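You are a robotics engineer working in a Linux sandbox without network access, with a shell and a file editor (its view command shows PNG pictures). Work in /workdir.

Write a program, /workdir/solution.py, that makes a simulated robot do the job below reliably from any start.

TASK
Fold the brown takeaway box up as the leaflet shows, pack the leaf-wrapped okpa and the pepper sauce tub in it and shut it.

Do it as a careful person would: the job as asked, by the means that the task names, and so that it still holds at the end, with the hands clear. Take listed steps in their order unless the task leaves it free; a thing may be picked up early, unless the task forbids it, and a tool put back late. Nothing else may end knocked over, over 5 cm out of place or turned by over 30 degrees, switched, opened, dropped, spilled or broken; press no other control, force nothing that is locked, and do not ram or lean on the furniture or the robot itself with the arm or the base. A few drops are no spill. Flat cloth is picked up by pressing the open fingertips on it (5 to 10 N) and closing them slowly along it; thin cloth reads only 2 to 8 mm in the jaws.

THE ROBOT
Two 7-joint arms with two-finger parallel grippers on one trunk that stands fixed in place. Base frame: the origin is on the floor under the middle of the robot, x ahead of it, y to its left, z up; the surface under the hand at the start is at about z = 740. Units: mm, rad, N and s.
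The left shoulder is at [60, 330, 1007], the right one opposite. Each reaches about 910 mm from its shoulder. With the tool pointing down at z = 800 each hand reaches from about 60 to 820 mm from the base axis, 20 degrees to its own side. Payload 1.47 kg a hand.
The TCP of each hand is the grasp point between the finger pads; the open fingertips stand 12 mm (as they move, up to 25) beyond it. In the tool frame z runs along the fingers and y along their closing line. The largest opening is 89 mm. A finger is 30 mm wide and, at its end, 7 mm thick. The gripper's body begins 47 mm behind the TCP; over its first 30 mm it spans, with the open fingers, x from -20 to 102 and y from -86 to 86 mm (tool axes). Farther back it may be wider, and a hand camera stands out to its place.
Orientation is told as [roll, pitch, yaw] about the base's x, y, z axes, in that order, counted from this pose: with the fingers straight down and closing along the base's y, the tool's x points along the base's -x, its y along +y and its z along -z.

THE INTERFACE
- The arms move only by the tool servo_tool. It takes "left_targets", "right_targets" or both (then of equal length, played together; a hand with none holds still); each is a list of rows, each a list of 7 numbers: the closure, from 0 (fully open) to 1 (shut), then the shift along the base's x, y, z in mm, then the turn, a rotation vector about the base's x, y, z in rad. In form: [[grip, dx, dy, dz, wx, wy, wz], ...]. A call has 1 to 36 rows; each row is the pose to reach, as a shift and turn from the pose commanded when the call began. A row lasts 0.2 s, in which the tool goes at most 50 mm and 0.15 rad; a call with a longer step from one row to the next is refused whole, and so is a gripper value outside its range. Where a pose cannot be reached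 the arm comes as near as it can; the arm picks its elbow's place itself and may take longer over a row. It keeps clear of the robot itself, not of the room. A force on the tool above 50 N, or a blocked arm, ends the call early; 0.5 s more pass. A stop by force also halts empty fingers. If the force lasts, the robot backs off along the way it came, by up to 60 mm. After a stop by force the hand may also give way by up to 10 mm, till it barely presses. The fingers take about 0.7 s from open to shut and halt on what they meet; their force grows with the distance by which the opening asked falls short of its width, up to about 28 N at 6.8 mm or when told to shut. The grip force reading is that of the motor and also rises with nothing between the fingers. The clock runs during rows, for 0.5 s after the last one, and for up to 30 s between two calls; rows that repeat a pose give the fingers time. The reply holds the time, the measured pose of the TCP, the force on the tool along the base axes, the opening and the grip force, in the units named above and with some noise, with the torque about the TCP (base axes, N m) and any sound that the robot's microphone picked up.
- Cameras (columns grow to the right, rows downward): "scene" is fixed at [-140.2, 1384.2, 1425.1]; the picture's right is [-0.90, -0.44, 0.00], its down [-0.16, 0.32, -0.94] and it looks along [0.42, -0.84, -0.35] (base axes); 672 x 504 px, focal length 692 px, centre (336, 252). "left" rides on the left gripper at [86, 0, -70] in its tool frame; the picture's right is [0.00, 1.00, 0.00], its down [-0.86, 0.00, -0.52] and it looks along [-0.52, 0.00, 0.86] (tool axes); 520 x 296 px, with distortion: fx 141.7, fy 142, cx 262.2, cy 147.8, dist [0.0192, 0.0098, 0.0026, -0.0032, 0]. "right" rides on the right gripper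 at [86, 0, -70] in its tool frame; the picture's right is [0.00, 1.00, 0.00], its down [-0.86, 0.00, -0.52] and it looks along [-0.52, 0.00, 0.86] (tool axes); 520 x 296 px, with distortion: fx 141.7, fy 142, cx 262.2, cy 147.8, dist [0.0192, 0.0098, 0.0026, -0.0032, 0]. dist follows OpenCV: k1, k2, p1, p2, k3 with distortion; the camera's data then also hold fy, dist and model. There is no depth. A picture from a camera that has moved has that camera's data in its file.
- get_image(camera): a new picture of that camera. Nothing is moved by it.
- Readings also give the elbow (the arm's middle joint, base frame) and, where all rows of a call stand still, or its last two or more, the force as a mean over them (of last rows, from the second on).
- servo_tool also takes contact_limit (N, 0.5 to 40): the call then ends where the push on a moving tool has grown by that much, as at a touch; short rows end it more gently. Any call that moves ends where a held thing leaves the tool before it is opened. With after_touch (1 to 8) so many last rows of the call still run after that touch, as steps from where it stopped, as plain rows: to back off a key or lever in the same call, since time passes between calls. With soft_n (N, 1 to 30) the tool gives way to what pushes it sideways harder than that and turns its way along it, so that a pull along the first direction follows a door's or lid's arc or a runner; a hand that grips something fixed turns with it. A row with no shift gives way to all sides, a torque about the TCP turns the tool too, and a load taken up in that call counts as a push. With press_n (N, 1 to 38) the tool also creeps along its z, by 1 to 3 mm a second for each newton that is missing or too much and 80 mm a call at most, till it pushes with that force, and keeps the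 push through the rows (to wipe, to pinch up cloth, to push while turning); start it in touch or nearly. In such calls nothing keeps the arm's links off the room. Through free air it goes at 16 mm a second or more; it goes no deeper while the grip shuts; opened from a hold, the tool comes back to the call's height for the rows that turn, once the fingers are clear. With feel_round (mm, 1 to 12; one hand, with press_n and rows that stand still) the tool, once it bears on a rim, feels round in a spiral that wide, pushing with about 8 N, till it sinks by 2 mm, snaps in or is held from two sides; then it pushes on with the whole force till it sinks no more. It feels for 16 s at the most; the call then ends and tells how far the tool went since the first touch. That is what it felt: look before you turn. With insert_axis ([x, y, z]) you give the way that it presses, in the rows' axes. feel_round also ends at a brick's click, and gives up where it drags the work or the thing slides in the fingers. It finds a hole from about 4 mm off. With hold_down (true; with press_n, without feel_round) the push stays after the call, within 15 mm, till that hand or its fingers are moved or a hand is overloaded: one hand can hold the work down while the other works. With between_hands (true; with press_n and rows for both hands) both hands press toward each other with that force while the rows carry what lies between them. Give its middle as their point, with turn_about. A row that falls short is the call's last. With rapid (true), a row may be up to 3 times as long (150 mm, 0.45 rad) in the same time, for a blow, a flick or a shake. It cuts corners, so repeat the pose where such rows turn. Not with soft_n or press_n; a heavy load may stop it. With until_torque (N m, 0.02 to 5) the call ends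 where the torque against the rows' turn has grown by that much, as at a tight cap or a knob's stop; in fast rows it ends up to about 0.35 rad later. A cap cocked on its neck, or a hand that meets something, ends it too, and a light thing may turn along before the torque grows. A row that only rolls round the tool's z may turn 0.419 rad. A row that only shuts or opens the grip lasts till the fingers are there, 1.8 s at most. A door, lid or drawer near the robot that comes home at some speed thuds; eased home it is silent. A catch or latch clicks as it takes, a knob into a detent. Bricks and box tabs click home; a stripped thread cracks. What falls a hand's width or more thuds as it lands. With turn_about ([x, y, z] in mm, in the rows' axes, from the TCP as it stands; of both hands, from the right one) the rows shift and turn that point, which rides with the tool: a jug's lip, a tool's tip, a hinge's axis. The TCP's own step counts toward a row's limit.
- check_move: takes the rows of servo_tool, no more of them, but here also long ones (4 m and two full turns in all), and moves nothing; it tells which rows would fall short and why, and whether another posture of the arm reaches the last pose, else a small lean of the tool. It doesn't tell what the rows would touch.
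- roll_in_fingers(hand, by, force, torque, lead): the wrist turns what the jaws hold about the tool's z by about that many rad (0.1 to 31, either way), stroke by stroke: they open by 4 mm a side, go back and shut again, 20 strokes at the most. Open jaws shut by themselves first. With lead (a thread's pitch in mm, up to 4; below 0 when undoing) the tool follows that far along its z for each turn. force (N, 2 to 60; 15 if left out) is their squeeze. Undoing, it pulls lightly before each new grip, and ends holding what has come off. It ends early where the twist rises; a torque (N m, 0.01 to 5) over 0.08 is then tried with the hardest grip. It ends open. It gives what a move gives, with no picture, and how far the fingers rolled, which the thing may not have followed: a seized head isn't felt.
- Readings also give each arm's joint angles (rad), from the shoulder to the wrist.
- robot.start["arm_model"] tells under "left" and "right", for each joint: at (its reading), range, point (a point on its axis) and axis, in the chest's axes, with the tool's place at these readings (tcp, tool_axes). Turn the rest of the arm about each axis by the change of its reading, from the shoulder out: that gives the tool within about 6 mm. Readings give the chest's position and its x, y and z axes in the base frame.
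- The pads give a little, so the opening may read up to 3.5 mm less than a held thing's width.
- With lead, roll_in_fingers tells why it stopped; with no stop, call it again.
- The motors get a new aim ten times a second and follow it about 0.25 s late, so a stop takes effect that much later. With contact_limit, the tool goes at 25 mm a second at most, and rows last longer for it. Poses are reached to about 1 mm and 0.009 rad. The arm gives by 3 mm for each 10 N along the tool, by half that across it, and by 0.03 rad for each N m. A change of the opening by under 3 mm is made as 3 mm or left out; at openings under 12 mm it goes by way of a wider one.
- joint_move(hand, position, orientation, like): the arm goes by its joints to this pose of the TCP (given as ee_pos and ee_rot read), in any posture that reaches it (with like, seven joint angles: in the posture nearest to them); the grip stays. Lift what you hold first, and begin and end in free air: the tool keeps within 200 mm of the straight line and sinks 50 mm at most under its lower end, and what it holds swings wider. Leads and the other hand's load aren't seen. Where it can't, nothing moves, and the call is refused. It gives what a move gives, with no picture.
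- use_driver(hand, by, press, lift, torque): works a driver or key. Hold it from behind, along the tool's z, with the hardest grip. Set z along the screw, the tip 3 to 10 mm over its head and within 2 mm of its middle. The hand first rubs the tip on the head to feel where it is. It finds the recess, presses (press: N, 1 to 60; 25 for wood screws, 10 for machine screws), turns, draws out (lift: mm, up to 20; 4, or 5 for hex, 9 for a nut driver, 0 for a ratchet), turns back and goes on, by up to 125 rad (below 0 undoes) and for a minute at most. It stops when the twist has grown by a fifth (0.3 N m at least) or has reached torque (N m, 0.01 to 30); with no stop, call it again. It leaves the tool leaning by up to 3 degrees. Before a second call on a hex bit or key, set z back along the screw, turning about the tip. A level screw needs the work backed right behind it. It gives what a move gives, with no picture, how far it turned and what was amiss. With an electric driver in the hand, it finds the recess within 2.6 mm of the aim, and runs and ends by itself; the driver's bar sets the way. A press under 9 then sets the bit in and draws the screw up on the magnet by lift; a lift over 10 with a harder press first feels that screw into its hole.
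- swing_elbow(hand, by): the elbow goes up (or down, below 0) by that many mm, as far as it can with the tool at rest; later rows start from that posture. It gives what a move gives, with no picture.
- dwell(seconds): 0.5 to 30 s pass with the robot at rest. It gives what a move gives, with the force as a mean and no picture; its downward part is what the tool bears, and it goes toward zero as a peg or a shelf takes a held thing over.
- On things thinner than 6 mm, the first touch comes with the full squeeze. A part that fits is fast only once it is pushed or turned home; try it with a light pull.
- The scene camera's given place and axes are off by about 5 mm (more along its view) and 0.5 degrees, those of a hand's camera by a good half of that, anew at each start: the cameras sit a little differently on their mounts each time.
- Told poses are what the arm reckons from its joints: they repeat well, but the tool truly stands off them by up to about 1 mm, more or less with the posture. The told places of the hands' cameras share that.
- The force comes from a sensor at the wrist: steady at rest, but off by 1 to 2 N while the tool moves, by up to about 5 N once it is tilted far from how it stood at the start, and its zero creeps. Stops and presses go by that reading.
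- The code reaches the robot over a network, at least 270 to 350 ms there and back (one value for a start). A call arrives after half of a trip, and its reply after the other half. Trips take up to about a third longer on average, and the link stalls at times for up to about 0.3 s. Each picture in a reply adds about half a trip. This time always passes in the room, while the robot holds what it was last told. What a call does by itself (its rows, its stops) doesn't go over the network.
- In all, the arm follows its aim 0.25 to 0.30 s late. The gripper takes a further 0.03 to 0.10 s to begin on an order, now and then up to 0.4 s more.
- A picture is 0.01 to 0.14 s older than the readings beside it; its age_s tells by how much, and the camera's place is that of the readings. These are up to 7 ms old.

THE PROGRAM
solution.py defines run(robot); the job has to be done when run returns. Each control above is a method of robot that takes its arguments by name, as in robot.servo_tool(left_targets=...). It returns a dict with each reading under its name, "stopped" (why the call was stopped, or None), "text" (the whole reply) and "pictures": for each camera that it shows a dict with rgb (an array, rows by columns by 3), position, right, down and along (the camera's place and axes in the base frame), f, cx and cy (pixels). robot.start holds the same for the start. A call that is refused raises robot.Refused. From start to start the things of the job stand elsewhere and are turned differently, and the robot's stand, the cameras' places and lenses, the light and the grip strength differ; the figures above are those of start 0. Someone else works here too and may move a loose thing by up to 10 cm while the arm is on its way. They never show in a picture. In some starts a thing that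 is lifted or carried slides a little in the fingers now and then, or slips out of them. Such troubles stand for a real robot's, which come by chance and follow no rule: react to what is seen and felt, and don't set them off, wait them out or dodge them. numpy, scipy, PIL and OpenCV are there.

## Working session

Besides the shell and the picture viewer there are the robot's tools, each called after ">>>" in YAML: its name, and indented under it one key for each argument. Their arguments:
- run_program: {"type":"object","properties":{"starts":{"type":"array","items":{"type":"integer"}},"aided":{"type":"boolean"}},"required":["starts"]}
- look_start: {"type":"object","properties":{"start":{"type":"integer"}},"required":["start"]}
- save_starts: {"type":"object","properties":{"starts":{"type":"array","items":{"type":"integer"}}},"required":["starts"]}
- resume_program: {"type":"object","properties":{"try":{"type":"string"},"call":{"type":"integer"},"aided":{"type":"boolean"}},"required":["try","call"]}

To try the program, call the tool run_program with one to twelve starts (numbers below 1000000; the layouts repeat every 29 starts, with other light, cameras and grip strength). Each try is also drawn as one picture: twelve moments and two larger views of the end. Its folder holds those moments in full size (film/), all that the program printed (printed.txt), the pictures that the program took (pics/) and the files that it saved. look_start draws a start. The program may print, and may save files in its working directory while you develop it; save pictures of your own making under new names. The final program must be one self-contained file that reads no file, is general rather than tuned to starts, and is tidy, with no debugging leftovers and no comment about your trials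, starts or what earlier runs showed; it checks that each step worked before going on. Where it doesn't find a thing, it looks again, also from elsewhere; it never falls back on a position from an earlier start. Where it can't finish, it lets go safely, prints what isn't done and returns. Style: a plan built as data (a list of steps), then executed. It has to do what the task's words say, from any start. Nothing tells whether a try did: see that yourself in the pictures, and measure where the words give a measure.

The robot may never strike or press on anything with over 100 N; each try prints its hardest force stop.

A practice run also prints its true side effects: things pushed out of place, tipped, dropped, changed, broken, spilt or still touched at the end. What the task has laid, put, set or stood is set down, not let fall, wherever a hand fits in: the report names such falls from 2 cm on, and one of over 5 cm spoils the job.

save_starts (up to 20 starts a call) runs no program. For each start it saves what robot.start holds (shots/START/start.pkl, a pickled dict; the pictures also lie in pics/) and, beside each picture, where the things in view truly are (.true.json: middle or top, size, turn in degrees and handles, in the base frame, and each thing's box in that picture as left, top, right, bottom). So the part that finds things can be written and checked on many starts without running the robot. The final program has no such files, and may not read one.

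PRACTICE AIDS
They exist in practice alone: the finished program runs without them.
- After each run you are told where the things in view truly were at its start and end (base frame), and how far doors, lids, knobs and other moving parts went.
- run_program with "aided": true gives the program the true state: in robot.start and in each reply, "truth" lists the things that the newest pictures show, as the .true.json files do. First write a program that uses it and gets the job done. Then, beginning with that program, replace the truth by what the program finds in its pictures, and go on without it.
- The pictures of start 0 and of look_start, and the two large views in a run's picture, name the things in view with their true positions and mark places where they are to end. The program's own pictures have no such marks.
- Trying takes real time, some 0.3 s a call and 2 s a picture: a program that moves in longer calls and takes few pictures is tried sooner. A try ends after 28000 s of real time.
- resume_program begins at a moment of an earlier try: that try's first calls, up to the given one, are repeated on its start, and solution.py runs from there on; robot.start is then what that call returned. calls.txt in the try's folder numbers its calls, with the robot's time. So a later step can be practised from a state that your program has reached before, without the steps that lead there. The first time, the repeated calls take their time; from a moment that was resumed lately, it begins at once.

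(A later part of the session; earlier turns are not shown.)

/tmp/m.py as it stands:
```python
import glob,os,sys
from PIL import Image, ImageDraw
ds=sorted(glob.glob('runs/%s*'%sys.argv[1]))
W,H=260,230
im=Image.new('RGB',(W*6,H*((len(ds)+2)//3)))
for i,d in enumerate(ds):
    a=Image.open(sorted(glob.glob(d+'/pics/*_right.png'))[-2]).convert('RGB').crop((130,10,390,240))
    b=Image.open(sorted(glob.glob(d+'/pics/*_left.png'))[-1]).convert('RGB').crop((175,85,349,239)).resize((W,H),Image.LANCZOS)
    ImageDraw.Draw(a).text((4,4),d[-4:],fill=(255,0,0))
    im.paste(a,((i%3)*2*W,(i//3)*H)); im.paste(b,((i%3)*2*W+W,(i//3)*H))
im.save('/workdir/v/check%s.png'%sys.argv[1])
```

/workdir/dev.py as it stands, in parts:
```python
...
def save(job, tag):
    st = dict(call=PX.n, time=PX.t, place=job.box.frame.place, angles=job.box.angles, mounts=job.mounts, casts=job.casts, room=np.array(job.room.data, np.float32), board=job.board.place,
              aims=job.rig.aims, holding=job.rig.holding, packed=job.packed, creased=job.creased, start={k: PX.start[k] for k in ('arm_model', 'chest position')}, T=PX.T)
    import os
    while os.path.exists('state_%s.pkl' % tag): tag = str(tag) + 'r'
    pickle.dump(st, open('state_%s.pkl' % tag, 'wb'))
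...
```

View /workdir/v/check093.png

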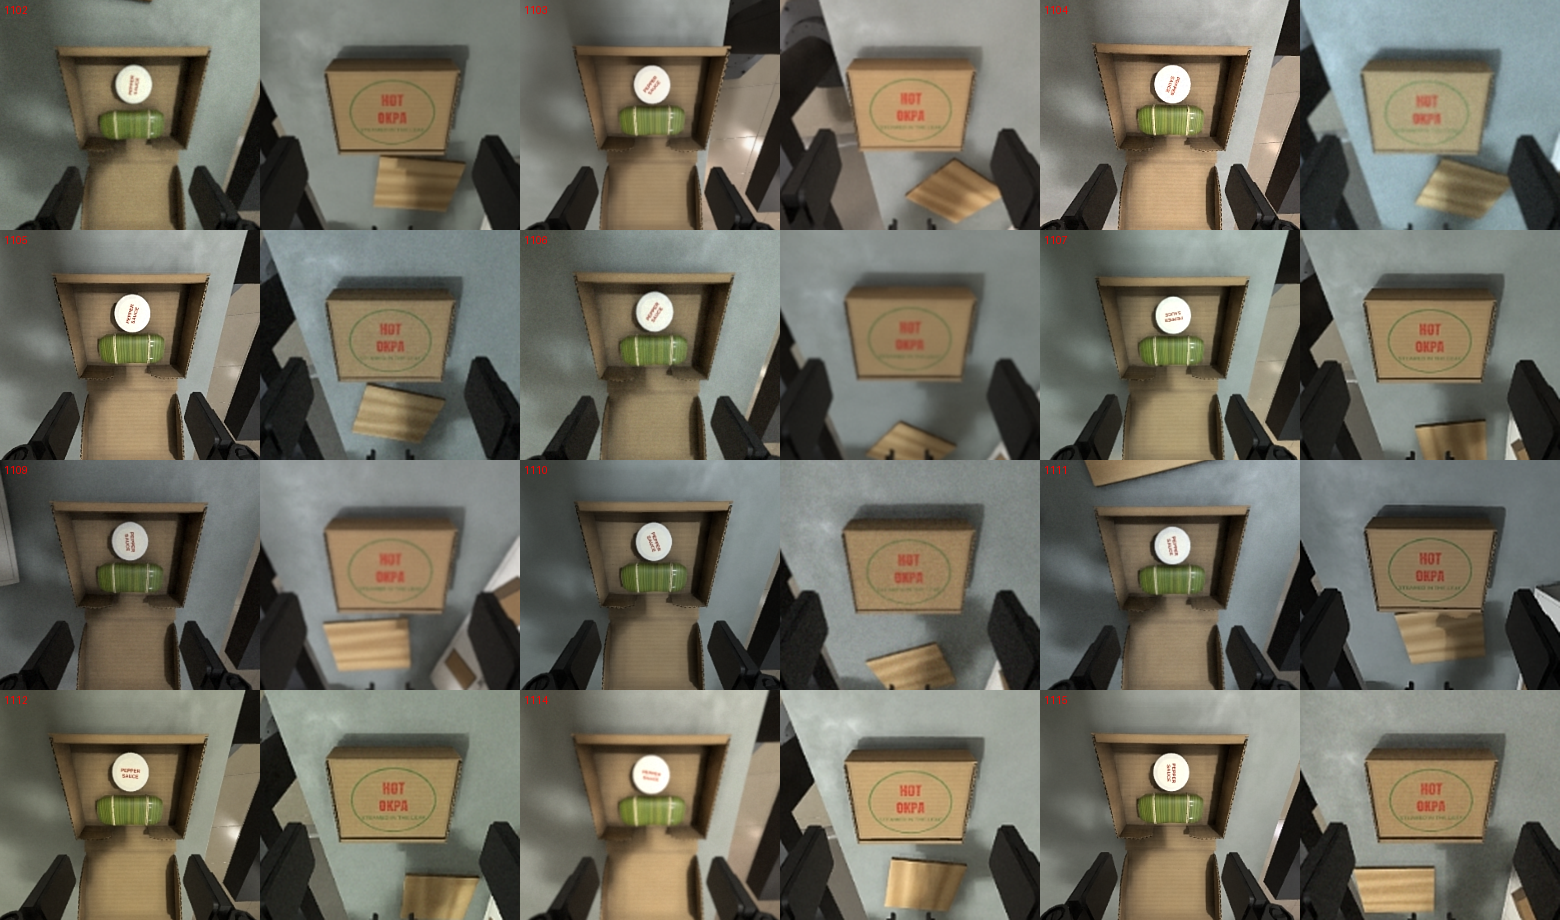

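>>> run_program:
  starts: [1116,1118,1122,1125,1128,48213,305977,771340]
  aided: false

```text
start 1116: the program ran to its end; ended at 1079 s after 447 calls; force stops 0; side effects: none; picture: runs/094_start1116/film.png
truly, at the start (base frame, mm): brown takeaway box middle [521.0, 270.0, 741.0], turned -96.0 degrees; leaf-wrapped okpa middle [467.0, -46.0, 765.0], turned -3.0 degrees; brown takeaway box inside top [523.0, 270.0, 743.0], turned -96.0 degrees; pepper sauce tub middle [458.0, -133.0, 764.0], turned -6.0 degrees; serving board middle [463.0, -88.0, 744.0], turned -6.0 degrees; brown takeaway box wall top middle [392.0, 283.0, 741.0], turned to -0.0 degrees (shut 90.0, open 0.0); brown takeaway box inner wall middle [364.0, 286.0, 741.0], turned to -0.0 degrees (shut 90.0, open 0.0); brown takeaway box front wall middle [420.0, 280.0, 741.0], turned to -0.0 degrees (shut 90.0, open 0.0); brown takeaway box right front ear middle [408.0, 164.0, 741.0], turned to -0.0 degrees (shut 90.0, open 0.0); brown takeaway box right side middle [510.0, 154.0, 741.0], turned to 0.0 degrees (shut 90.0, open 0.0); brown takeaway box left front ear middle [431.0, 396.0, 741.0], turned to -0.0 degrees (shut 90.0, open 0.0); brown takeaway box right back ear middle [610.0, 144.0, 741.0], turned to 0.0 degrees (shut 90.0, open 0.0); brown takeaway box left side middle [533.0, 386.0, 741.0], turned to 0.0 degrees (shut 90.0, open 0.0); brown takeaway box back wall middle [622.0, 260.0, 741.0], turned to -0.0 degrees (shut 90.0, open 0.0); box leaflet middle [832.0, -107.0, 873.0], turned -80.0 degrees; brown takeaway box right lid wing middle [711.0, 145.0, 741.0], turned to 0.0 degrees (shut 90.0, open 0.0)
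truly, at the end (base frame, mm): brown takeaway box middle [440.0, 131.0, 741.0], turned -5.0 degrees; brown takeaway box inside top [440.0, 132.0, 743.0], turned -5.0 degrees; serving board middle [463.0, -88.0, 744.0], turned -6.0 degrees; brown takeaway box wall top middle [433.0, 57.0, 792.0], turned to 85.7 degrees (shut 90.0, open 0.0); brown takeaway box front wall middle [433.0, 54.0, 767.0], turned to 89.4 degrees (shut 90.0, open 0.0); brown takeaway box inner wall middle [434.0, 61.0, 767.0], turned to 93.5 degrees (shut 90.0, open 0.0); brown takeaway box lid flap middle [434.0, 66.0, 768.0], turned to 86.2 degrees (shut 90.0, open 0.0); brown takeaway box back wall middle [446.0, 208.0, 767.0], turned to 87.6 degrees (shut 90.0, open 0.0); brown takeaway box lid middle [440.0, 138.0, 790.0], turned to 93.6 degrees (shut 90.0, open 0.0); brown takeaway box right side middle [531.0, 123.0, 767.0], turned to 89.5 degrees (shut 90.0, open 0.0); brown takeaway box left lid wing middle [355.0, 142.0, 771.0], turned to 94.9 degrees (shut 90.0, open 0.0); brown takeaway box left side middle [348.0, 138.0, 767.0], turned to 89.5 degrees (shut 90.0, open 0.0); box leaflet middle [832.0, -107.0, 873.0], turned -80.0 degrees
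truly, parts that move: brown takeaway box wall top turns from 90 (shut) to 0 (open) degrees: -0 at the start, -0 to 87.6 on the way, 85.7 at the end; brown takeaway box inner wall turns from 90 (shut) to 0 (open) degrees: -0 at the start, -0 to 128.9 on the way, 93.5 at the end; brown takeaway box front wall turns from 90 (shut) to 0 (open) degrees: -0 at the start, -0.2 to 90.5 on the way, 89.4 at the end; brown takeaway box right front ear turns from 90 (shut) to 0 (open) degrees: -0 at the start, -22.8 to 153.7 on the way, 89.6 at the end; brown takeaway box right side turns from 90 (shut) to 0 (open) degrees: 0 at the start, 0 to 144.3 on the way, 89.5 at the end; brown takeaway box left front ear turns from 90 (shut) to 0 (open) degrees: -0 at the start, -19 to 149.6 on the way, 89.6 at the end; brown takeaway box right back ear turns from 90 (shut) to 0 (open) degrees: 0 at the start, -22.8 to 152.3 on the way, 89.6 at the end; brown takeaway box left side turns from 90 (shut) to 0 (open) degrees: 0 at the start, 0 to 143 on the way, 89.5 at the end

start 1118: the program ran to its end; ended at 1029 s after 413 calls; force stops 0; side effects: none; picture: runs/094_start1118/film.png
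truly, at the start (base frame, mm): brown takeaway box middle [406.0, 77.0, 741.0], turned -5.0 degrees; leaf-wrapped okpa middle [502.0, -212.0, 765.0], turned -78.0 degrees; brown takeaway box inside top [406.0, 79.0, 743.0], turned -5.0 degrees; pepper sauce tub middle [416.0, -226.0, 764.0], turned -81.0 degrees; serving board middle [461.0, -219.0, 744.0], turned -81.0 degrees; brown takeaway box back wall middle [415.0, 178.0, 741.0], turned to -0.0 degrees (shut 90.0, open 0.0); brown takeaway box right back ear middle [531.0, 167.0, 741.0], turned to 0.0 degrees (shut 90.0, open 0.0); brown takeaway box right side middle [522.0, 67.0, 741.0], turned to 0.0 degrees (shut 90.0, open 0.0); brown takeaway box inner wall middle [392.0, -80.0, 741.0], turned to -0.0 degrees (shut 90.0, open 0.0); brown takeaway box lid middle [424.0, 274.0, 741.0], turned to 0.0 degrees (shut 90.0, open 0.0); brown takeaway box left back ear middle [299.0, 188.0, 741.0], turned to 0.0 degrees (shut 90.0, open 0.0); brown takeaway box left side middle [290.0, 87.0, 741.0], turned to 0.0 degrees (shut 90.0, open 0.0); brown takeaway box right lid wing middle [530.0, 268.0, 741.0], turned to 0.0 degrees (shut 90.0, open 0.0); brown takeaway box wall top middle [394.0, -53.0, 741.0], turned to -0.0 degrees (shut 90.0, open 0.0); brown takeaway box front wall middle [397.0, -24.0, 741.0], turned to -0.0 degrees (shut 90.0, open 0.0); brown takeaway box right front ear middle [513.0, -35.0, 741.0], turned to -0.0 degrees (shut 90.0, open 0.0)
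truly, at the end (base frame, mm): brown takeaway box middle [439.0, 103.0, 741.0], turned -6.0 degrees; serving board middle [461.0, -219.0, 744.0], turned -81.0 degrees; brown takeaway box wall top middle [431.0, 30.0, 792.0], turned to 84.4 degrees (shut 90.0, open 0.0); brown takeaway box front wall middle [431.0, 27.0, 767.0], turned to 89.4 degrees (shut 90.0, open 0.0); brown takeaway box lid flap middle [432.0, 38.0, 774.0], turned to 88.2 degrees (shut 90.0, open 0.0); brown takeaway box inner wall middle [431.0, 34.0, 768.0], turned to 94.8 degrees (shut 90.0, open 0.0); yellow t-shirt middle [600.0, 694.0, 775.0], its own corners (two of the hem, then the upper outer ends) [[595.0, 614.0, 742.0], [577.0, 689.0, 741.0], [698.0, 711.0, 741.0], [527.0, 634.0, 743.0]], the middle of its top edge [652.0, 786.0, 742.0], 17% lying open; brown takeaway box lid middle [439.0, 110.0, 793.0], turned to 91.3 degrees (shut 90.0, open 0.0); brown takeaway box right side middle [530.0, 93.0, 767.0], turned to 89.3 degrees (shut 90.0, open 0.0); brown takeaway box back wall middle [447.0, 180.0, 767.0], turned to 87.4 degrees (shut 90.0, open 0.0); box leaflet middle [788.0, -190.0, 873.0], turned -109.0 degrees; brown takeaway box left lid wing middle [355.0, 115.0, 774.0], turned to 96.5 degrees (shut 90.0, open 0.0); brown takeaway box left side middle [347.0, 113.0, 767.0], turned to 89.3 degrees (shut 90.0, open 0.0)
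truly, parts that move: brown takeaway box back wall turns from 90 (shut) to 0 (open) degrees: -0 at the start, -0.4 to 90.5 on the way, 87.4 at the end; brown takeaway box right back ear turns from 90 (shut) to 0 (open) degrees: 0 at the start, -11.3 to 149.3 on the way, 89.4 at the end; brown takeaway box right side turns from 90 (shut) to 0 (open) degrees: 0 at the start, 0 to 140 on the way, 89.3 at the end; brown takeaway box inner wall turns from 90 (shut) to 0 (open) degrees: -0 at the start, -0 to 124.3 on the way, 94.8 at the end; brown takeaway box lid turns from 90 (shut) to 0 (open) degrees: 0 at the start, -0.3 to 91.3 on the way, 91.3 at the end; brown takeaway box left back ear turns from 90 (shut) to 0 (open) degrees: 0 at the start, -24.8 to 145.8 on the way, 89.4 at the end; brown takeaway box left side turns from 90 (shut) to 0 (open) degrees: 0 at the start, 0 to 145.1 on the way, 89.3 at the end; brown takeaway box right lid wing turns from 90 (shut) to 0 (open) degrees: 0 at the start, 0 to 160.3 on the way, 95.5 at the end

start 1122: the program ran to its end; ended at 1041 s after 436 calls; force stops 0; side effects: none; picture: runs/094_start1122/film.png
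truly, at the start (base frame, mm): brown takeaway box middle [411.0, 222.0, 741.0], turned -59.0 degrees; leaf-wrapped okpa middle [367.0, -87.0, 765.0], turned -25.0 degrees; brown takeaway box inside top [412.0, 223.0, 743.0], turned -59.0 degrees; pepper sauce tub middle [326.0, -164.0, 764.0], turned -28.0 degrees; serving board middle [347.0, -124.0, 744.0], turned -28.0 degrees; box leaflet middle [703.0, -167.0, 873.0], turned -86.0 degrees; brown takeaway box right front ear middle [383.0, 69.0, 741.0], turned to -0.0 degrees (shut 90.0, open 0.0); brown takeaway box left side middle [350.0, 322.0, 741.0], turned to 0.0 degrees (shut 90.0, open 0.0); brown takeaway box right side middle [471.0, 122.0, 741.0], turned to 0.0 degrees (shut 90.0, open 0.0); brown takeaway box left front ear middle [263.0, 269.0, 741.0], turned to -0.0 degrees (shut 90.0, open 0.0); brown takeaway box front wall middle [323.0, 170.0, 741.0], turned to -0.0 degrees (shut 90.0, open 0.0); brown takeaway box left back ear middle [437.0, 374.0, 741.0], turned to 0.0 degrees (shut 90.0, open 0.0); brown takeaway box back wall middle [498.0, 275.0, 741.0], turned to -0.0 degrees (shut 90.0, open 0.0); brown takeaway box wall top middle [299.0, 155.0, 741.0], turned to -0.0 degrees (shut 90.0, open 0.0); brown takeaway box inner wall middle [275.0, 140.0, 741.0], turned to -0.0 degrees (shut 90.0, open 0.0); brown takeaway box right back ear middle [557.0, 175.0, 741.0], turned to 0.0 degrees (shut 90.0, open 0.0)
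truly, at the end (base frame, mm): brown takeaway box middle [437.0, 103.0, 741.0], turned -5.0 degrees; serving board middle [347.0, -124.0, 744.0], turned -28.0 degrees; brown takeaway box wall top middle [432.0, 30.0, 792.0], turned to 86.6 degrees (shut 90.0, open 0.0); box leaflet middle [703.0, -167.0, 873.0], turned -86.0 degrees; brown takeaway box front wall middle [431.0, 26.0, 767.0], turned to 89.4 degrees (shut 90.0, open 0.0); brown takeaway box inner wall middle [432.0, 33.0, 767.0], turned to 92.6 degrees (shut 90.0, open 0.0); brown takeaway box lid middle [438.0, 110.0, 789.0], turned to 94.0 degrees (shut 90.0, open 0.0); brown takeaway box right side middle [529.0, 96.0, 767.0], turned to 89.5 degrees (shut 90.0, open 0.0); brown takeaway box back wall middle [444.0, 180.0, 767.0], turned to 87.6 degrees (shut 90.0, open 0.0); brown takeaway box left back ear middle [380.0, 181.0, 767.0], turned to 89.6 degrees (shut 90.0, open 0.0); brown takeaway box left lid wing middle [353.0, 114.0, 770.0], turned to 94.6 degrees (shut 90.0, open 0.0); brown takeaway box left side middle [346.0, 110.0, 767.0], turned to 89.5 degrees (shut 90.0, open 0.0)
truly, parts that move: brown takeaway box right front ear turns from 90 (shut) to 0 (open) degrees: -0 at the start, -18.1 to 145.3 on the way, 89.6 at the end; brown takeaway box left side turns from 90 (shut) to 0 (open) degrees: 0 at the start, 0 to 144.5 on the way, 89.5 at the end; brown takeaway box right side turns from 90 (shut) to 0 (open) degrees: 0 at the start, 0 to 142.6 on the way, 89.5 at the end; brown takeaway box left front ear turns from 90 (shut) to 0 (open) degrees: -0 at the start, -23.4 to 149.9 on the way, 89.6 at the end; brown takeaway box front wall turns from 90 (shut) to 0 (open) degrees: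 -0 at the start, -0.2 to 90.5 on the way, 89.4 at the end; brown takeaway box left back ear turns from 90 (shut) to 0 (open) degrees: 0 at the start, -23.3 to 151.9 on the way, 89.6 at the end; brown takeaway box back wall turns from 90 (shut) to 0 (open) degrees: -0 at the start, -0.1 to 90.5 on the way, 87.6 at the end; brown takeaway box wall top turns from 90 (shut) to 0 (open) degrees: -0 at the start, -0 to 88.3 on the way, 86.6 at the end

start 1125: the program ran to its end; ended at 1028 s after 416 calls; force stops 0; side effects: none; picture: runs/094_start1125/film.png
truly, at the start (base frame, mm): brown takeaway box middle [443.0, 226.0, 741.0], turned -105.0 degrees; leaf-wrapped okpa middle [455.0, -119.0, 765.0], turned -147.0 degrees; brown takeaway box inside top [444.0, 225.0, 743.0], turned -105.0 degrees; pepper sauce tub middle [412.0, -43.0, 764.0], turned -150.0 degrees; serving board middle [434.0, -82.0, 744.0], turned -150.0 degrees; brown takeaway box right back ear middle [510.0, 87.0, 741.0], turned to 0.0 degrees (shut 90.0, open 0.0); brown takeaway box right side middle [412.0, 113.0, 741.0], turned to 0.0 degrees (shut 90.0, open 0.0); brown takeaway box right lid wing middle [609.0, 70.0, 741.0], turned to 0.0 degrees (shut 90.0, open 0.0); brown takeaway box right front ear middle [313.0, 140.0, 741.0], turned to -0.0 degrees (shut 90.0, open 0.0); brown takeaway box front wall middle [345.0, 252.0, 741.0], turned to -0.0 degrees (shut 90.0, open 0.0); brown takeaway box back wall middle [541.0, 199.0, 741.0], turned to -0.0 degrees (shut 90.0, open 0.0); brown takeaway box left side middle [473.0, 338.0, 741.0], turned to 0.0 degrees (shut 90.0, open 0.0); brown takeaway box left front ear middle [375.0, 365.0, 741.0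], turned to -0.0 degrees (shut 90.0, open 0.0); brown takeaway box wall top middle [317.0, 260.0, 741.0], turned to -0.0 degrees (shut 90.0, open 0.0); brown takeaway box inner wall middle [290.0, 267.0, 741.0], turned to -0.0 degrees (shut 90.0, open 0.0); brown takeaway box lid middle [634.0, 173.0, 741.0], turned to 0.0 degrees (shut 90.0, open 0.0)
truly, at the end (base frame, mm): serving board middle [434.0, -82.0, 744.0], turned -150.0 degrees; brown takeaway box wall top middle [432.0, 77.0, 792.0], turned to 83.7 degrees (shut 90.0, open 0.0); brown takeaway box back wall middle [446.0, 227.0, 767.0], turned to 87.4 degrees (shut 90.0, open 0.0); brown takeaway box front wall middle [432.0, 73.0, 767.0], turned to 89.5 degrees (shut 90.0, open 0.0); brown takeaway box lid flap middle [433.0, 85.0, 773.0], turned to 87.7 degrees (shut 90.0, open 0.0); box leaflet middle [758.0, -213.0, 873.0], turned -79.0 degrees; brown takeaway box lid middle [440.0, 157.0, 792.0], turned to 91.9 degrees (shut 90.0, open 0.0); brown takeaway box left lid wing middle [355.0, 162.0, 773.0], turned to 96.1 degrees (shut 90.0, open 0.0); brown takeaway box right side middle [530.0, 141.0, 767.0], turned to 89.4 degrees (shut 90.0, open 0.0); brown takeaway box left side middle [348.0, 158.0, 767.0], turned to 89.4 degrees (shut 90.0, open 0.0); yellow t-shirt middle [600.0, 794.0, 775.0], its own corners (two of the hem, then the upper outer ends) [[595.0, 714.0, 742.0], [577.0, 789.0, 741.0], [698.0, 811.0, 741.0], [527.0, 734.0, 743.0]], the middle of its top edge [652.0, 886.0, 742.0], 17% lying open
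truly, parts that move: brown takeaway box right back ear turns from 90 (shut) to 0 (open) degrees: 0 at the start, -20.5 to 151.5 on the way, 89.4 at the end; brown takeaway box right side turns from 90 (shut) to 0 (open) degrees: 0 at the start, 0 to 143.5 on the way, 89.4 at the end; brown takeaway box right lid wing turns from 90 (shut) to 0 (open) degrees: 0 at the start, 0 to 159.5 on the way, 94.7 at the end; brown takeaway box right front ear turns from 90 (shut) to 0 (open) degrees: -0 at the start, -20.5 to 148.8 on the way, 89.6 at the end; brown takeaway box front wall turns from 90 (shut) to 0 (open) degrees: -0 at the start, -0.1 to 90.5 on the way, 89.5 at the end; brown takeaway box back wall turns from 90 (shut) to 0 (open) degrees: -0 at the start, -0.7 to 90.5 on the way, 87.4 at the end; brown takeaway box left side turns from 90 (shut) to 0 (open) degrees: 0 at the start, 0 to 143.8 on the way, 89.4 at the end; brown takeaway box left front ear turns from 90 (shut) to 0 (open) degrees: -0 at the start, -21.4 to 153.9 on the way, 89.6 at the end

start 1128: the program ran to its end; ended at 1064 s after 425 calls; force stops 0; side effects: none; picture: runs/094_start1128/film.png
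truly, at the start (base frame, mm): brown takeaway box middle [415.0, 167.0, 741.0], turned -101.0 degrees; leaf-wrapped okpa middle [429.0, -120.0, 765.0], turned -103.0 degrees; brown takeaway box inside top [417.0, 167.0, 743.0], turned -101.0 degrees; pepper sauce tub middle [345.0, -96.0, 764.0], turned -106.0 degrees; serving board middle [388.0, -108.0, 744.0], turned -106.0 degrees; brown takeaway box left side middle [436.0, 282.0, 741.0], turned to 0.0 degrees (shut 90.0, open 0.0); brown takeaway box left front ear middle [336.0, 301.0, 741.0], turned to -0.0 degrees (shut 90.0, open 0.0); brown takeaway box right back ear middle [493.0, 34.0, 741.0], turned to 0.0 degrees (shut 90.0, open 0.0); brown takeaway box front wall middle [315.0, 186.0, 741.0], turned to -0.0 degrees (shut 90.0, open 0.0); brown takeaway box left back ear middle [536.0, 263.0, 741.0], turned to 0.0 degrees (shut 90.0, open 0.0); brown takeaway box wall top middle [287.0, 192.0, 741.0], turned to -0.0 degrees (shut 90.0, open 0.0); brown takeaway box right side middle [393.0, 53.0, 741.0], turned to 0.0 degrees (shut 90.0, open 0.0); brown takeaway box inner wall middle [260.0, 197.0, 741.0], turned to -0.0 degrees (shut 90.0, open 0.0); box leaflet middle [728.0, -217.0, 873.0], turned -89.0 degrees; brown takeaway box right lid wing middle [593.0, 26.0, 741.0], turned to 0.0 degrees (shut 90.0, open 0.0); brown takeaway box back wall middle [515.0, 149.0, 741.0], turned to -0.0 degrees (shut 90.0, open 0.0)
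truly, at the end (base frame, mm): serving board middle [388.0, -108.0, 744.0], turned -106.0 degrees; brown takeaway box wall top middle [431.0, 32.0, 792.0], turned to 85.1 degrees (shut 90.0, open 0.0); brown takeaway box front wall middle [430.0, 29.0, 767.0], turned to 89.4 degrees (shut 90.0, open 0.0); brown takeaway box lid flap middle [432.0, 40.0, 772.0], turned to 87.5 degrees (shut 90.0, open 0.0); brown takeaway box inner wall middle [431.0, 36.0, 767.0], turned to 94.1 degrees (shut 90.0, open 0.0); box leaflet middle [728.0, -217.0, 873.0], turned -89.0 degrees; brown takeaway box lid middle [439.0, 112.0, 792.0], turned to 92.1 degrees (shut 90.0, open 0.0); brown takeaway box right side middle [529.0, 96.0, 767.0], turned to 89.5 degrees (shut 90.0, open 0.0); brown takeaway box back wall middle [446.0, 183.0, 767.0], turned to 87.4 degrees (shut 90.0, open 0.0); brown takeaway box left lid wing middle [354.0, 118.0, 773.0], turned to 96.4 degrees (shut 90.0, open 0.0); brown takeaway box left side middle [347.0, 114.0, 767.0], turned to 89.5 degrees (shut 90.0, open 0.0)
truly, parts that move: brown takeaway box left side turns from 90 (shut) to 0 (open) degrees: 0 at the start, 0 to 145.1 on the way, 89.5 at the end; brown takeaway box left front ear turns from 90 (shut) to 0 (open) degrees: -0 at the start, -25 to 151.1 on the way, 89.6 at the end; brown takeaway box right back ear turns from 90 (shut) to 0 (open) degrees: 0 at the start, -20.3 to 150.5 on the way, 89.4 at the end; brown takeaway box front wall turns from 90 (shut) to 0 (open) degrees: -0 at the start, -0.2 to 90.5 on the way, 89.4 at the end; brown takeaway box left back ear turns from 90 (shut) to 0 (open) degrees: 0 at the start, -24.9 to 147.5 on the way, 89.4 at the end; brown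 takeaway box wall top turns from 90 (shut) to 0 (open) degrees: -0 at the start, -0 to 87.3 on the way, 85.1 at the end; brown takeaway box right side turns from 90 (shut) to 0 (open) degrees: 0 at the start, 0 to 143.4 on the way, 89.5 at the end; brown takeaway box inner wall turns from 90 (shut) to 0 (open) degrees: -0 at the start, -0 to 128.9 on the way, 94.1 at the end
While trying to pack the sauce tub: the sauce tub has moved

start 48213: the program ran to its end; ended at 1035 s after 418 calls; force stops 0; side effects: none; picture: runs/094_start48213/film.png
truly, at the start (base frame, mm): brown takeaway box middle [471.0, 168.0, 741.0], turned -109.0 degrees; leaf-wrapped okpa middle [344.0, -108.0, 765.0], turned -37.0 degrees; brown takeaway box inside top [472.0, 167.0, 743.0], turned -109.0 degrees; pepper sauce tub middle [288.0, -175.0, 764.0], turned -40.0 degrees; box leaflet middle [689.0, -330.0, 873.0], turned -74.0 degrees; brown takeaway box right lid wing middle [625.0, 0.0, 741.0], turned to 0.0 degrees (shut 90.0, open 0.0); brown takeaway box right back ear middle [527.0, 24.0, 741.0], turned to 0.0 degrees (shut 90.0, open 0.0); serving board middle [317.0, -141.0, 744.0], turned -40.0 degrees; brown takeaway box front wall middle [375.0, 201.0, 741.0], turned to -0.0 degrees (shut 90.0, open 0.0); brown takeaway box wall top middle [348.0, 211.0, 741.0], turned to -0.0 degrees (shut 90.0, open 0.0); brown takeaway box inner wall middle [322.0, 220.0, 741.0], turned to -0.0 degrees (shut 90.0, open 0.0); brown takeaway box right side middle [432.0, 58.0, 741.0], turned to 0.0 degrees (shut 90.0, open 0.0); brown takeaway box left front ear middle [413.0, 312.0, 741.0], turned to -0.0 degrees (shut 90.0, open 0.0); brown takeaway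 box left side middle [510.0, 278.0, 741.0], turned to 0.0 degrees (shut 90.0, open 0.0); brown takeaway box right front ear middle [335.0, 92.0, 741.0], turned to -0.0 degrees (shut 90.0, open 0.0); brown takeaway box back wall middle [567.0, 134.0, 741.0], turned to -0.0 degrees (shut 90.0, open 0.0)
truly, at the end (base frame, mm): brown takeaway box wall top middle [433.0, 29.0, 792.0], turned to 82.5 degrees (shut 90.0, open 0.0); serving board middle [317.0, -141.0, 744.0], turned -40.0 degrees; brown takeaway box front wall middle [433.0, 26.0, 767.0], turned to 89.5 degrees (shut 90.0, open 0.0); brown takeaway box lid flap middle [434.0, 37.0, 771.0], turned to 87.3 degrees (shut 90.0, open 0.0); brown takeaway box inner wall middle [433.0, 33.0, 768.0], turned to 96.6 degrees (shut 90.0, open 0.0); yellow t-shirt middle [550.0, 694.0, 775.0], its own corners (two of the hem, then the upper outer ends) [[545.0, 614.0, 742.0], [527.0, 689.0, 741.0], [648.0, 711.0, 741.0], [477.0, 634.0, 743.0]], the middle of its top edge [602.0, 786.0, 742.0], 17% lying open; box leaflet middle [689.0, -330.0, 873.0], turned -74.0 degrees; brown takeaway box lid middle [441.0, 109.0, 792.0], turned to 92.4 degrees (shut 90.0, open 0.0); brown takeaway box right side middle [531.0, 93.0, 767.0], turned to 89.4 degrees (shut 90.0, open 0.0); brown takeaway box back wall middle [447.0, 179.0, 767.0], turned to 87.5 degrees (shut 90.0, open 0.0); brown takeaway box left lid wing middle [356.0, 114.0, 773.0], turned to 96.3 degrees (shut 90.0, open 0.0); brown takeaway box left side middle [349.0, 111.0, 767.0], turned to 89.4 degrees (shut 90.0, open 0.0)
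truly, parts that move: brown takeaway box right lid wing turns from 90 (shut) to 0 (open) degrees: 0 at the start, 0 to 159.9 on the way, 95.3 at the end; brown takeaway box right back ear turns from 90 (shut) to 0 (open) degrees: 0 at the start, -19.9 to 149.6 on the way, 89.4 at the end; brown takeaway box front wall turns from 90 (shut) to 0 (open) degrees: -0 at the start, -0.2 to 90.6 on the way, 89.5 at the end; brown takeaway box wall top turns from 90 (shut) to 0 (open) degrees: -0 at the start, -0 to 86.8 on the way, 82.5 at the end; brown takeaway box inner wall turns from 90 (shut) to 0 (open) degrees: -0 at the start, -0 to 126.2 on the way, 96.6 at the end; brown takeaway box right side turns from 90 (shut) to 0 (open) degrees: 0 at the start, 0 to 143.3 on the way, 89.4 at the end; brown takeaway box left front ear turns from 90 (shut) to 0 (open) degrees: -0 at the start, -17.1 to 152.9 on the way, 89.6 at the end; brown takeaway box left side turns from 90 (shut) to 0 (open) degrees: 0 at the start, 0 to 142.3 on the way, 89.4 at the end

start 305977: the program ran to its end; ended at 1093 s after 439 calls; force stops 0; side effects: none; picture: runs/094_start305977/film.png
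truly, at the start (base frame, mm): brown takeaway box middle [439.0, 40.0, 741.0], turned -78.0 degrees; leaf-wrapped okpa middle [380.0, -212.0, 765.0], turned 30.0 degrees; brown takeaway box inside top [441.0, 40.0, 743.0], turned -78.0 degrees; pepper sauce tub middle [420.0, -290.0, 764.0], turned 27.0 degrees; serving board middle [399.0, -250.0, 744.0], turned 27.0 degrees; brown takeaway box left side middle [415.0, 154.0, 741.0], turned to 0.0 degrees (shut 90.0, open 0.0); box leaflet middle [697.0, -338.0, 873.0], turned -72.0 degrees; brown takeaway box left back ear middle [514.0, 175.0, 741.0], turned to 0.0 degrees (shut 90.0, open 0.0); brown takeaway box back wall middle [539.0, 61.0, 741.0], turned to -0.0 degrees (shut 90.0, open 0.0); brown takeaway box left front ear middle [314.0, 132.0, 741.0], turned to -0.0 degrees (shut 90.0, open 0.0); brown takeaway box front wall middle [340.0, 18.0, 741.0], turned to -0.0 degrees (shut 90.0, open 0.0); brown takeaway box right front ear middle [364.0, -96.0, 741.0], turned to -0.0 degrees (shut 90.0, open 0.0); brown takeaway box wall top middle [312.0, 12.0, 741.0], turned to -0.0 degrees (shut 90.0, open 0.0); brown takeaway box right side middle [464.0, -74.0, 741.0], turned to 0.0 degrees (shut 90.0, open 0.0); brown takeaway box left lid wing middle [614.0, 186.0, 741.0], turned to 0.0 degrees (shut 90.0, open 0.0); brown takeaway box lid middle [633.0, 81.0, 741.0], turned to 0.0 degrees (shut 90.0, open 0.0)
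truly, at the end (base frame, mm): serving board middle [399.0, -250.0, 744.0], turned 27.0 degrees; brown takeaway box wall top middle [431.0, 31.0, 792.0], turned to 84.5 degrees (shut 90.0, open 0.0); brown takeaway box front wall middle [431.0, 28.0, 767.0], turned to 89.4 degrees (shut 90.0, open 0.0); brown takeaway box inner wall middle [432.0, 35.0, 768.0], turned to 94.7 degrees (shut 90.0, open 0.0); box leaflet middle [697.0, -338.0, 873.0], turned -72.0 degrees; brown takeaway box lid middle [439.0, 111.0, 792.0], turned to 92.1 degrees (shut 90.0, open 0.0); brown takeaway box right side middle [530.0, 95.0, 767.0], turned to 89.4 degrees (shut 90.0, open 0.0); brown takeaway box back wall middle [446.0, 181.0, 767.0], turned to 87.4 degrees (shut 90.0, open 0.0); brown takeaway box left lid wing middle [354.0, 116.0, 773.0], turned to 94.6 degrees (shut 90.0, open 0.0); brown takeaway box left side middle [347.0, 113.0, 767.0], turned to 89.4 degrees (shut 90.0, open 0.0)
truly, parts that move: brown takeaway box left side turns from 90 (shut) to 0 (open) degrees: 0 at the start, 0 to 144.2 on the way, 89.4 at the end; brown takeaway box left back ear turns from 90 (shut) to 0 (open) degrees: 0 at the start, -22.5 to 152 on the way, 89.4 at the end; brown takeaway box back wall turns from 90 (shut) to 0 (open) degrees: -0 at the start, -0.3 to 90.5 on the way, 87.4 at the end; brown takeaway box left front ear turns from 90 (shut) to 0 (open) degrees: -0 at the start, -22.6 to 150.7 on the way, 89.6 at the end; brown takeaway box front wall turns from 90 (shut) to 0 (open) degrees: -0 at the start, -0.2 to 90.5 on the way, 89.4 at the end; brown takeaway box right front ear turns from 90 (shut) to 0 (open) degrees: -0 at the start, -22.5 to 150.8 on the way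, 89.6 at the end; brown takeaway box wall top turns from 90 (shut) to 0 (open) degrees: -0 at the start, -0 to 88.4 on the way, 84.5 at the end; brown takeaway box right side turns from 90 (shut) to 0 (open) degrees: 0 at the start, 0 to 144.2 on the way, 89.4 at the end
While trying to pack the okpa: the okpa is not in the fingers

start 771340: the program ran to its end; ended at 1031 s after 418 calls; force stops 0; side effects: none; picture: runs/094_start771340/film.png
truly, at the start (base frame, mm): brown takeaway box middle [439.0, 40.0, 741.0], turned -78.0 degrees; leaf-wrapped okpa middle [380.0, -212.0, 765.0], turned 30.0 degrees; brown takeaway box inside top [441.0, 40.0, 743.0], turned -78.0 degrees; pepper sauce tub middle [420.0, -290.0, 764.0], turned 27.0 degrees; brown takeaway box left side middle [415.0, 154.0, 741.0], turned to 0.0 degrees (shut 90.0, open 0.0); serving board middle [399.0, -250.0, 744.0], turned 27.0 degrees; brown takeaway box left back ear middle [514.0, 175.0, 741.0], turned to 0.0 degrees (shut 90.0, open 0.0); brown takeaway box back wall middle [539.0, 61.0, 741.0], turned to -0.0 degrees (shut 90.0, open 0.0); brown takeaway box left front ear middle [314.0, 132.0, 741.0], turned to -0.0 degrees (shut 90.0, open 0.0); box leaflet middle [697.0, -338.0, 873.0], turned -72.0 degrees; brown takeaway box front wall middle [340.0, 18.0, 741.0], turned to -0.0 degrees (shut 90.0, open 0.0); brown takeaway box wall top middle [312.0, 12.0, 741.0], turned to -0.0 degrees (shut 90.0, open 0.0); brown takeaway box left lid wing middle [614.0, 186.0, 741.0], turned to 0.0 degrees (shut 90.0, open 0.0); brown takeaway box lid middle [633.0, 81.0, 741.0], turned to 0.0 degrees (shut 90.0, open 0.0); brown takeaway box inner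 wall middle [285.0, 6.0, 741.0], turned to -0.0 degrees (shut 90.0, open 0.0); brown takeaway box right side middle [464.0, -74.0, 741.0], turned to 0.0 degrees (shut 90.0, open 0.0)
truly, at the end (base frame, mm): serving board middle [399.0, -250.0, 744.0], turned 27.0 degrees; brown takeaway box wall top middle [429.0, 26.0, 792.0], turned to 85.7 degrees (shut 90.0, open 0.0); brown takeaway box front wall middle [428.0, 22.0, 767.0], turned to 89.4 degrees (shut 90.0, open 0.0); brown takeaway box inner wall middle [429.0, 30.0, 767.0], turned to 93.4 degrees (shut 90.0, open 0.0); brown takeaway box lid flap middle [430.0, 34.0, 769.0], turned to 86.5 degrees (shut 90.0, open 0.0); box leaflet middle [697.0, -338.0, 873.0], turned -72.0 degrees; brown takeaway box lid middle [438.0, 106.0, 790.0], turned to 93.2 degrees (shut 90.0, open 0.0); brown takeaway box right side middle [528.0, 88.0, 767.0], turned to 89.5 degrees (shut 90.0, open 0.0); brown takeaway box back wall middle [446.0, 176.0, 767.0], turned to 87.5 degrees (shut 90.0, open 0.0); brown takeaway box left lid wing middle [353.0, 112.0, 771.0], turned to 96.1 degrees (shut 90.0, open 0.0); brown takeaway box left side middle [346.0, 109.0, 767.0], turned to 89.5 degrees (shut 90.0, open 0.0)
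truly, parts that move: brown takeaway box left side turns from 90 (shut) to 0 (open) degrees: 0 at the start, 0 to 144.9 on the way, 89.5 at the end; brown takeaway box left back ear turns from 90 (shut) to 0 (open) degrees: 0 at the start, -24.3 to 149.3 on the way, 89.4 at the end; brown takeaway box back wall turns from 90 (shut) to 0 (open) degrees: -0 at the start, -0.5 to 90.5 on the way, 87.5 at the end; brown takeaway box left front ear turns from 90 (shut) to 0 (open) degrees: -0 at the start, -24.4 to 151.5 on the way, 89.6 at the end; brown takeaway box front wall turns from 90 (shut) to 0 (open) degrees: -0 at the start, -0.1 to 90.5 on the way, 89.4 at the end; brown takeaway box wall top turns from 90 (shut) to 0 (open) degrees: -0 at the start, -0 to 88.1 on the way, 85.7 at the end; brown takeaway box left lid wing turns from 90 (shut) to 0 (open) degrees: 0 at the start, 0 to 161.6 on the way, 96.1 at the end; brown takeaway box lid turns from 90 (shut) to 0 (open) degrees: 0 at the start, -0.5 to 93.2 on the way, 93.2 at the end
```

```bash
cd /workdir; for d in runs/094*; do echo "$d: $(cat $d/printed.txt)"; done; python3 /tmp/m.py 094; cat > /tmp/m2.py <<'E'
import glob,os
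from PIL import Image, ImageDraw
ps=sorted(glob.glob('runs/094_start305977/pics/*.png'))
ps=[p for p in ps if 'right' in p or 'left' in p][-20:-8]
W,H=520,296
im=Image.new('RGB',(W*3,H*4))
for i,p in enumerate(ps):
    a=Image.open(p).convert('RGB')
    ImageDraw.Draw(a).text((4,4),os.path.basename(p),fill=(255,0,0))
    im.paste(a,((i%3)*W,(i//3)*H))
im.save('/workdir/v/r305977.png')
E
python3 /tmp/m2.py
```

```text
runs/094_start1116: 
runs/094_start1118: 
runs/094_start1122: 
runs/094_start1125: 
runs/094_start1128: While trying to pack the sauce tub: the sauce tub has moved
runs/094_start305977: While trying to pack the okpa: the okpa is not in the fingers
runs/094_start48213: 
runs/094_start771340: 
```

View /workdir/v/check094.png

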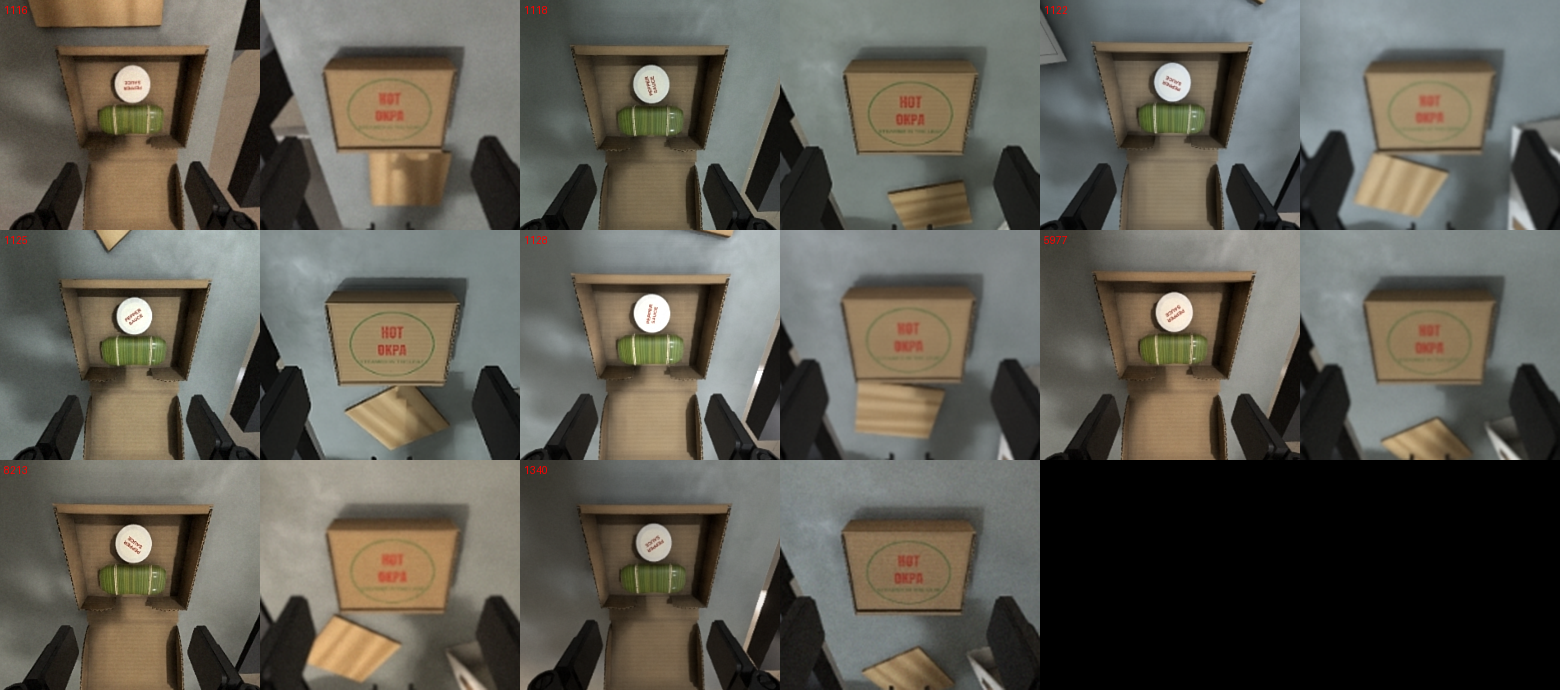

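View /workdir/v/r305977.png

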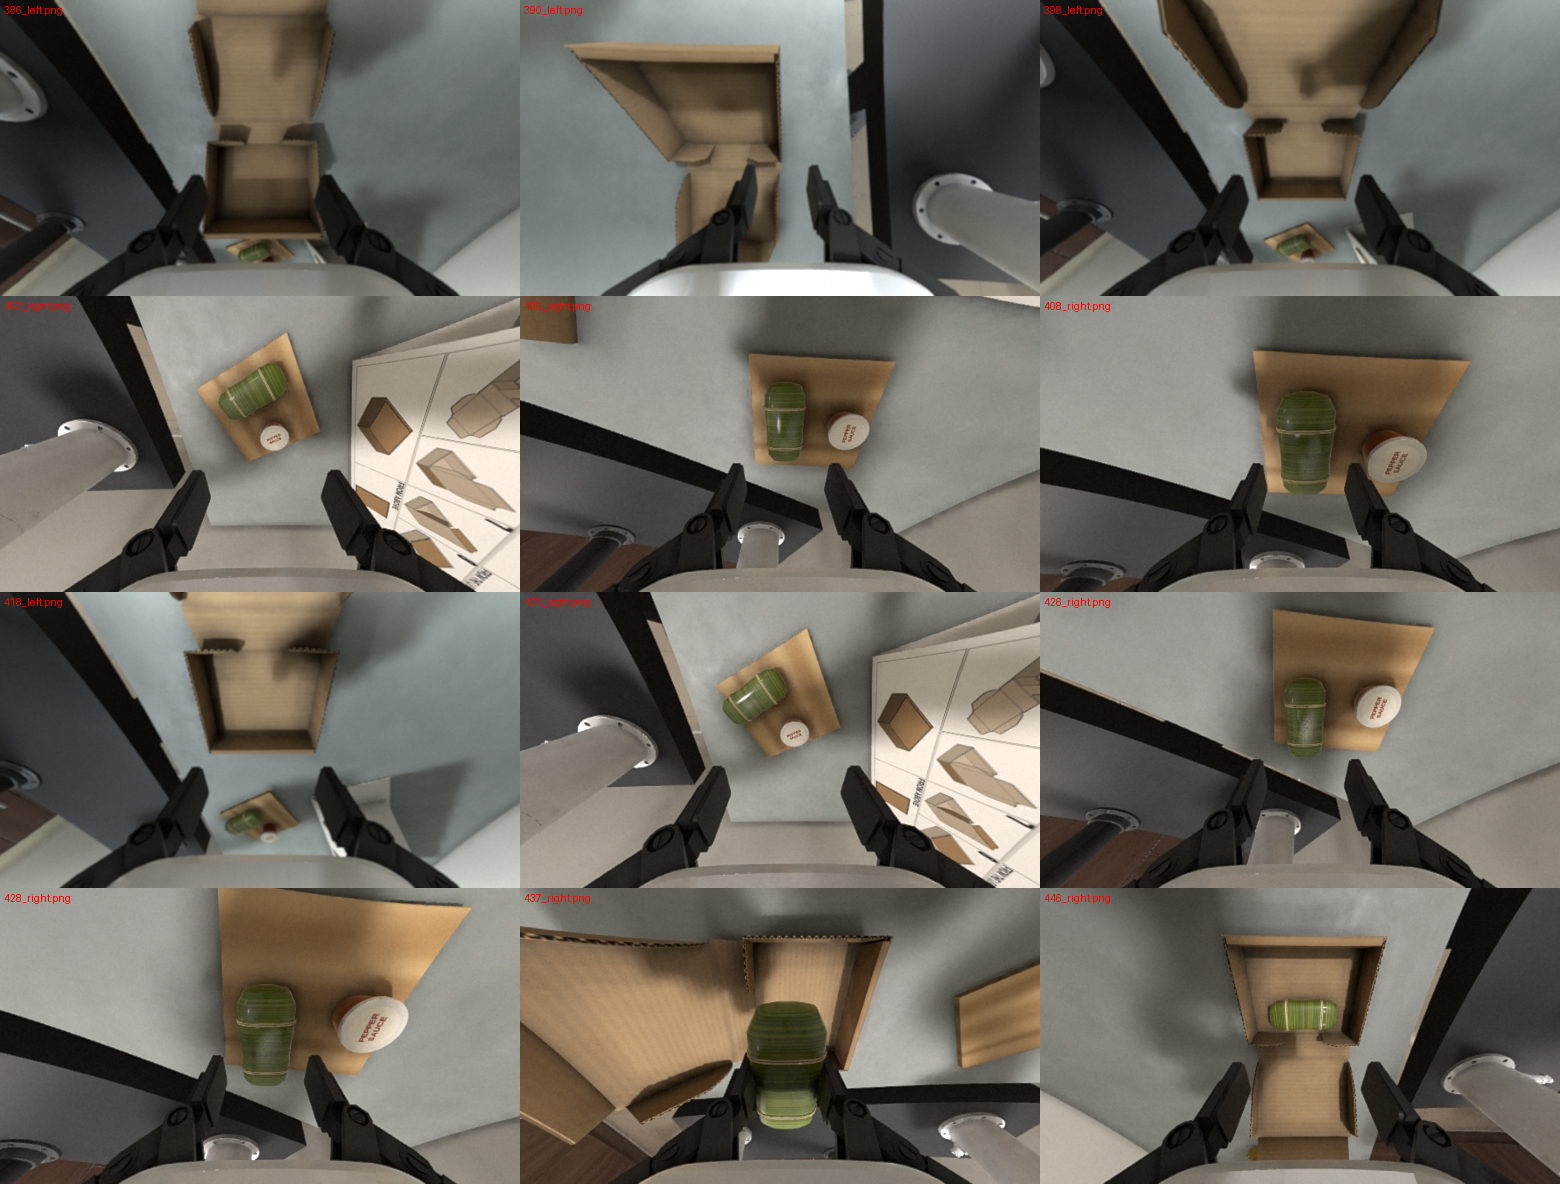

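```bash
cd /workdir; cmp solution.py runs/094_start1116/solution.py && cmp solution.py runs/092_start1030/solution.py && echo "same file as tried"; grep -nE "open\(|truth|pickle|imwrite|imread|np\.(load|save)|TODO|debug" solution.py; grep -nE "^(import|from) " solution.py; tail -42 solution.py
```

```text
same file as tried
6:import re
7:from collections import namedtuple
8:from copy import copy
9:from itertools import islice, pairwise, product
11:import cv2
12:import numpy as np
13:from scipy.optimize import least_squares
14:from scipy.spatial import cKDTree
15:from scipy.spatial.transform import Rotation
    way.run(job)


def carry_out(job, step):
    """Work at a step till it is seen to be done. After a mishap the hands let go and the box is measured anew."""
    mishap = False
    for tries_left in range(TRIES, -1, -1):
        try:
            if mishap:
                job.let_go()
            if not job.surveyed:
                job.survey()
            elif mishap:
                job.find_again(step.angles)
            if is_done(job, step):
                return True
            if tries_left:
                do(job, step)
            mishap = False
        except Failed as trouble:
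            print(f'While trying to {step.title}: {trouble}')
            mishap = True
    return False


def finish(job):
    job.let_go()
    for hand in HANDS:
        job.park(hand)


def run(robot):
    job = Job(robot)
    for number, step in enumerate(PLAN):
        if not carry_out(job, step):
            print('Not done:', '; '.join(step.title for step in PLAN[number:]))
            break
    try:
        finish(job)
    except Failed as trouble:
        print(f'The hands may not be clear: {trouble}')
```

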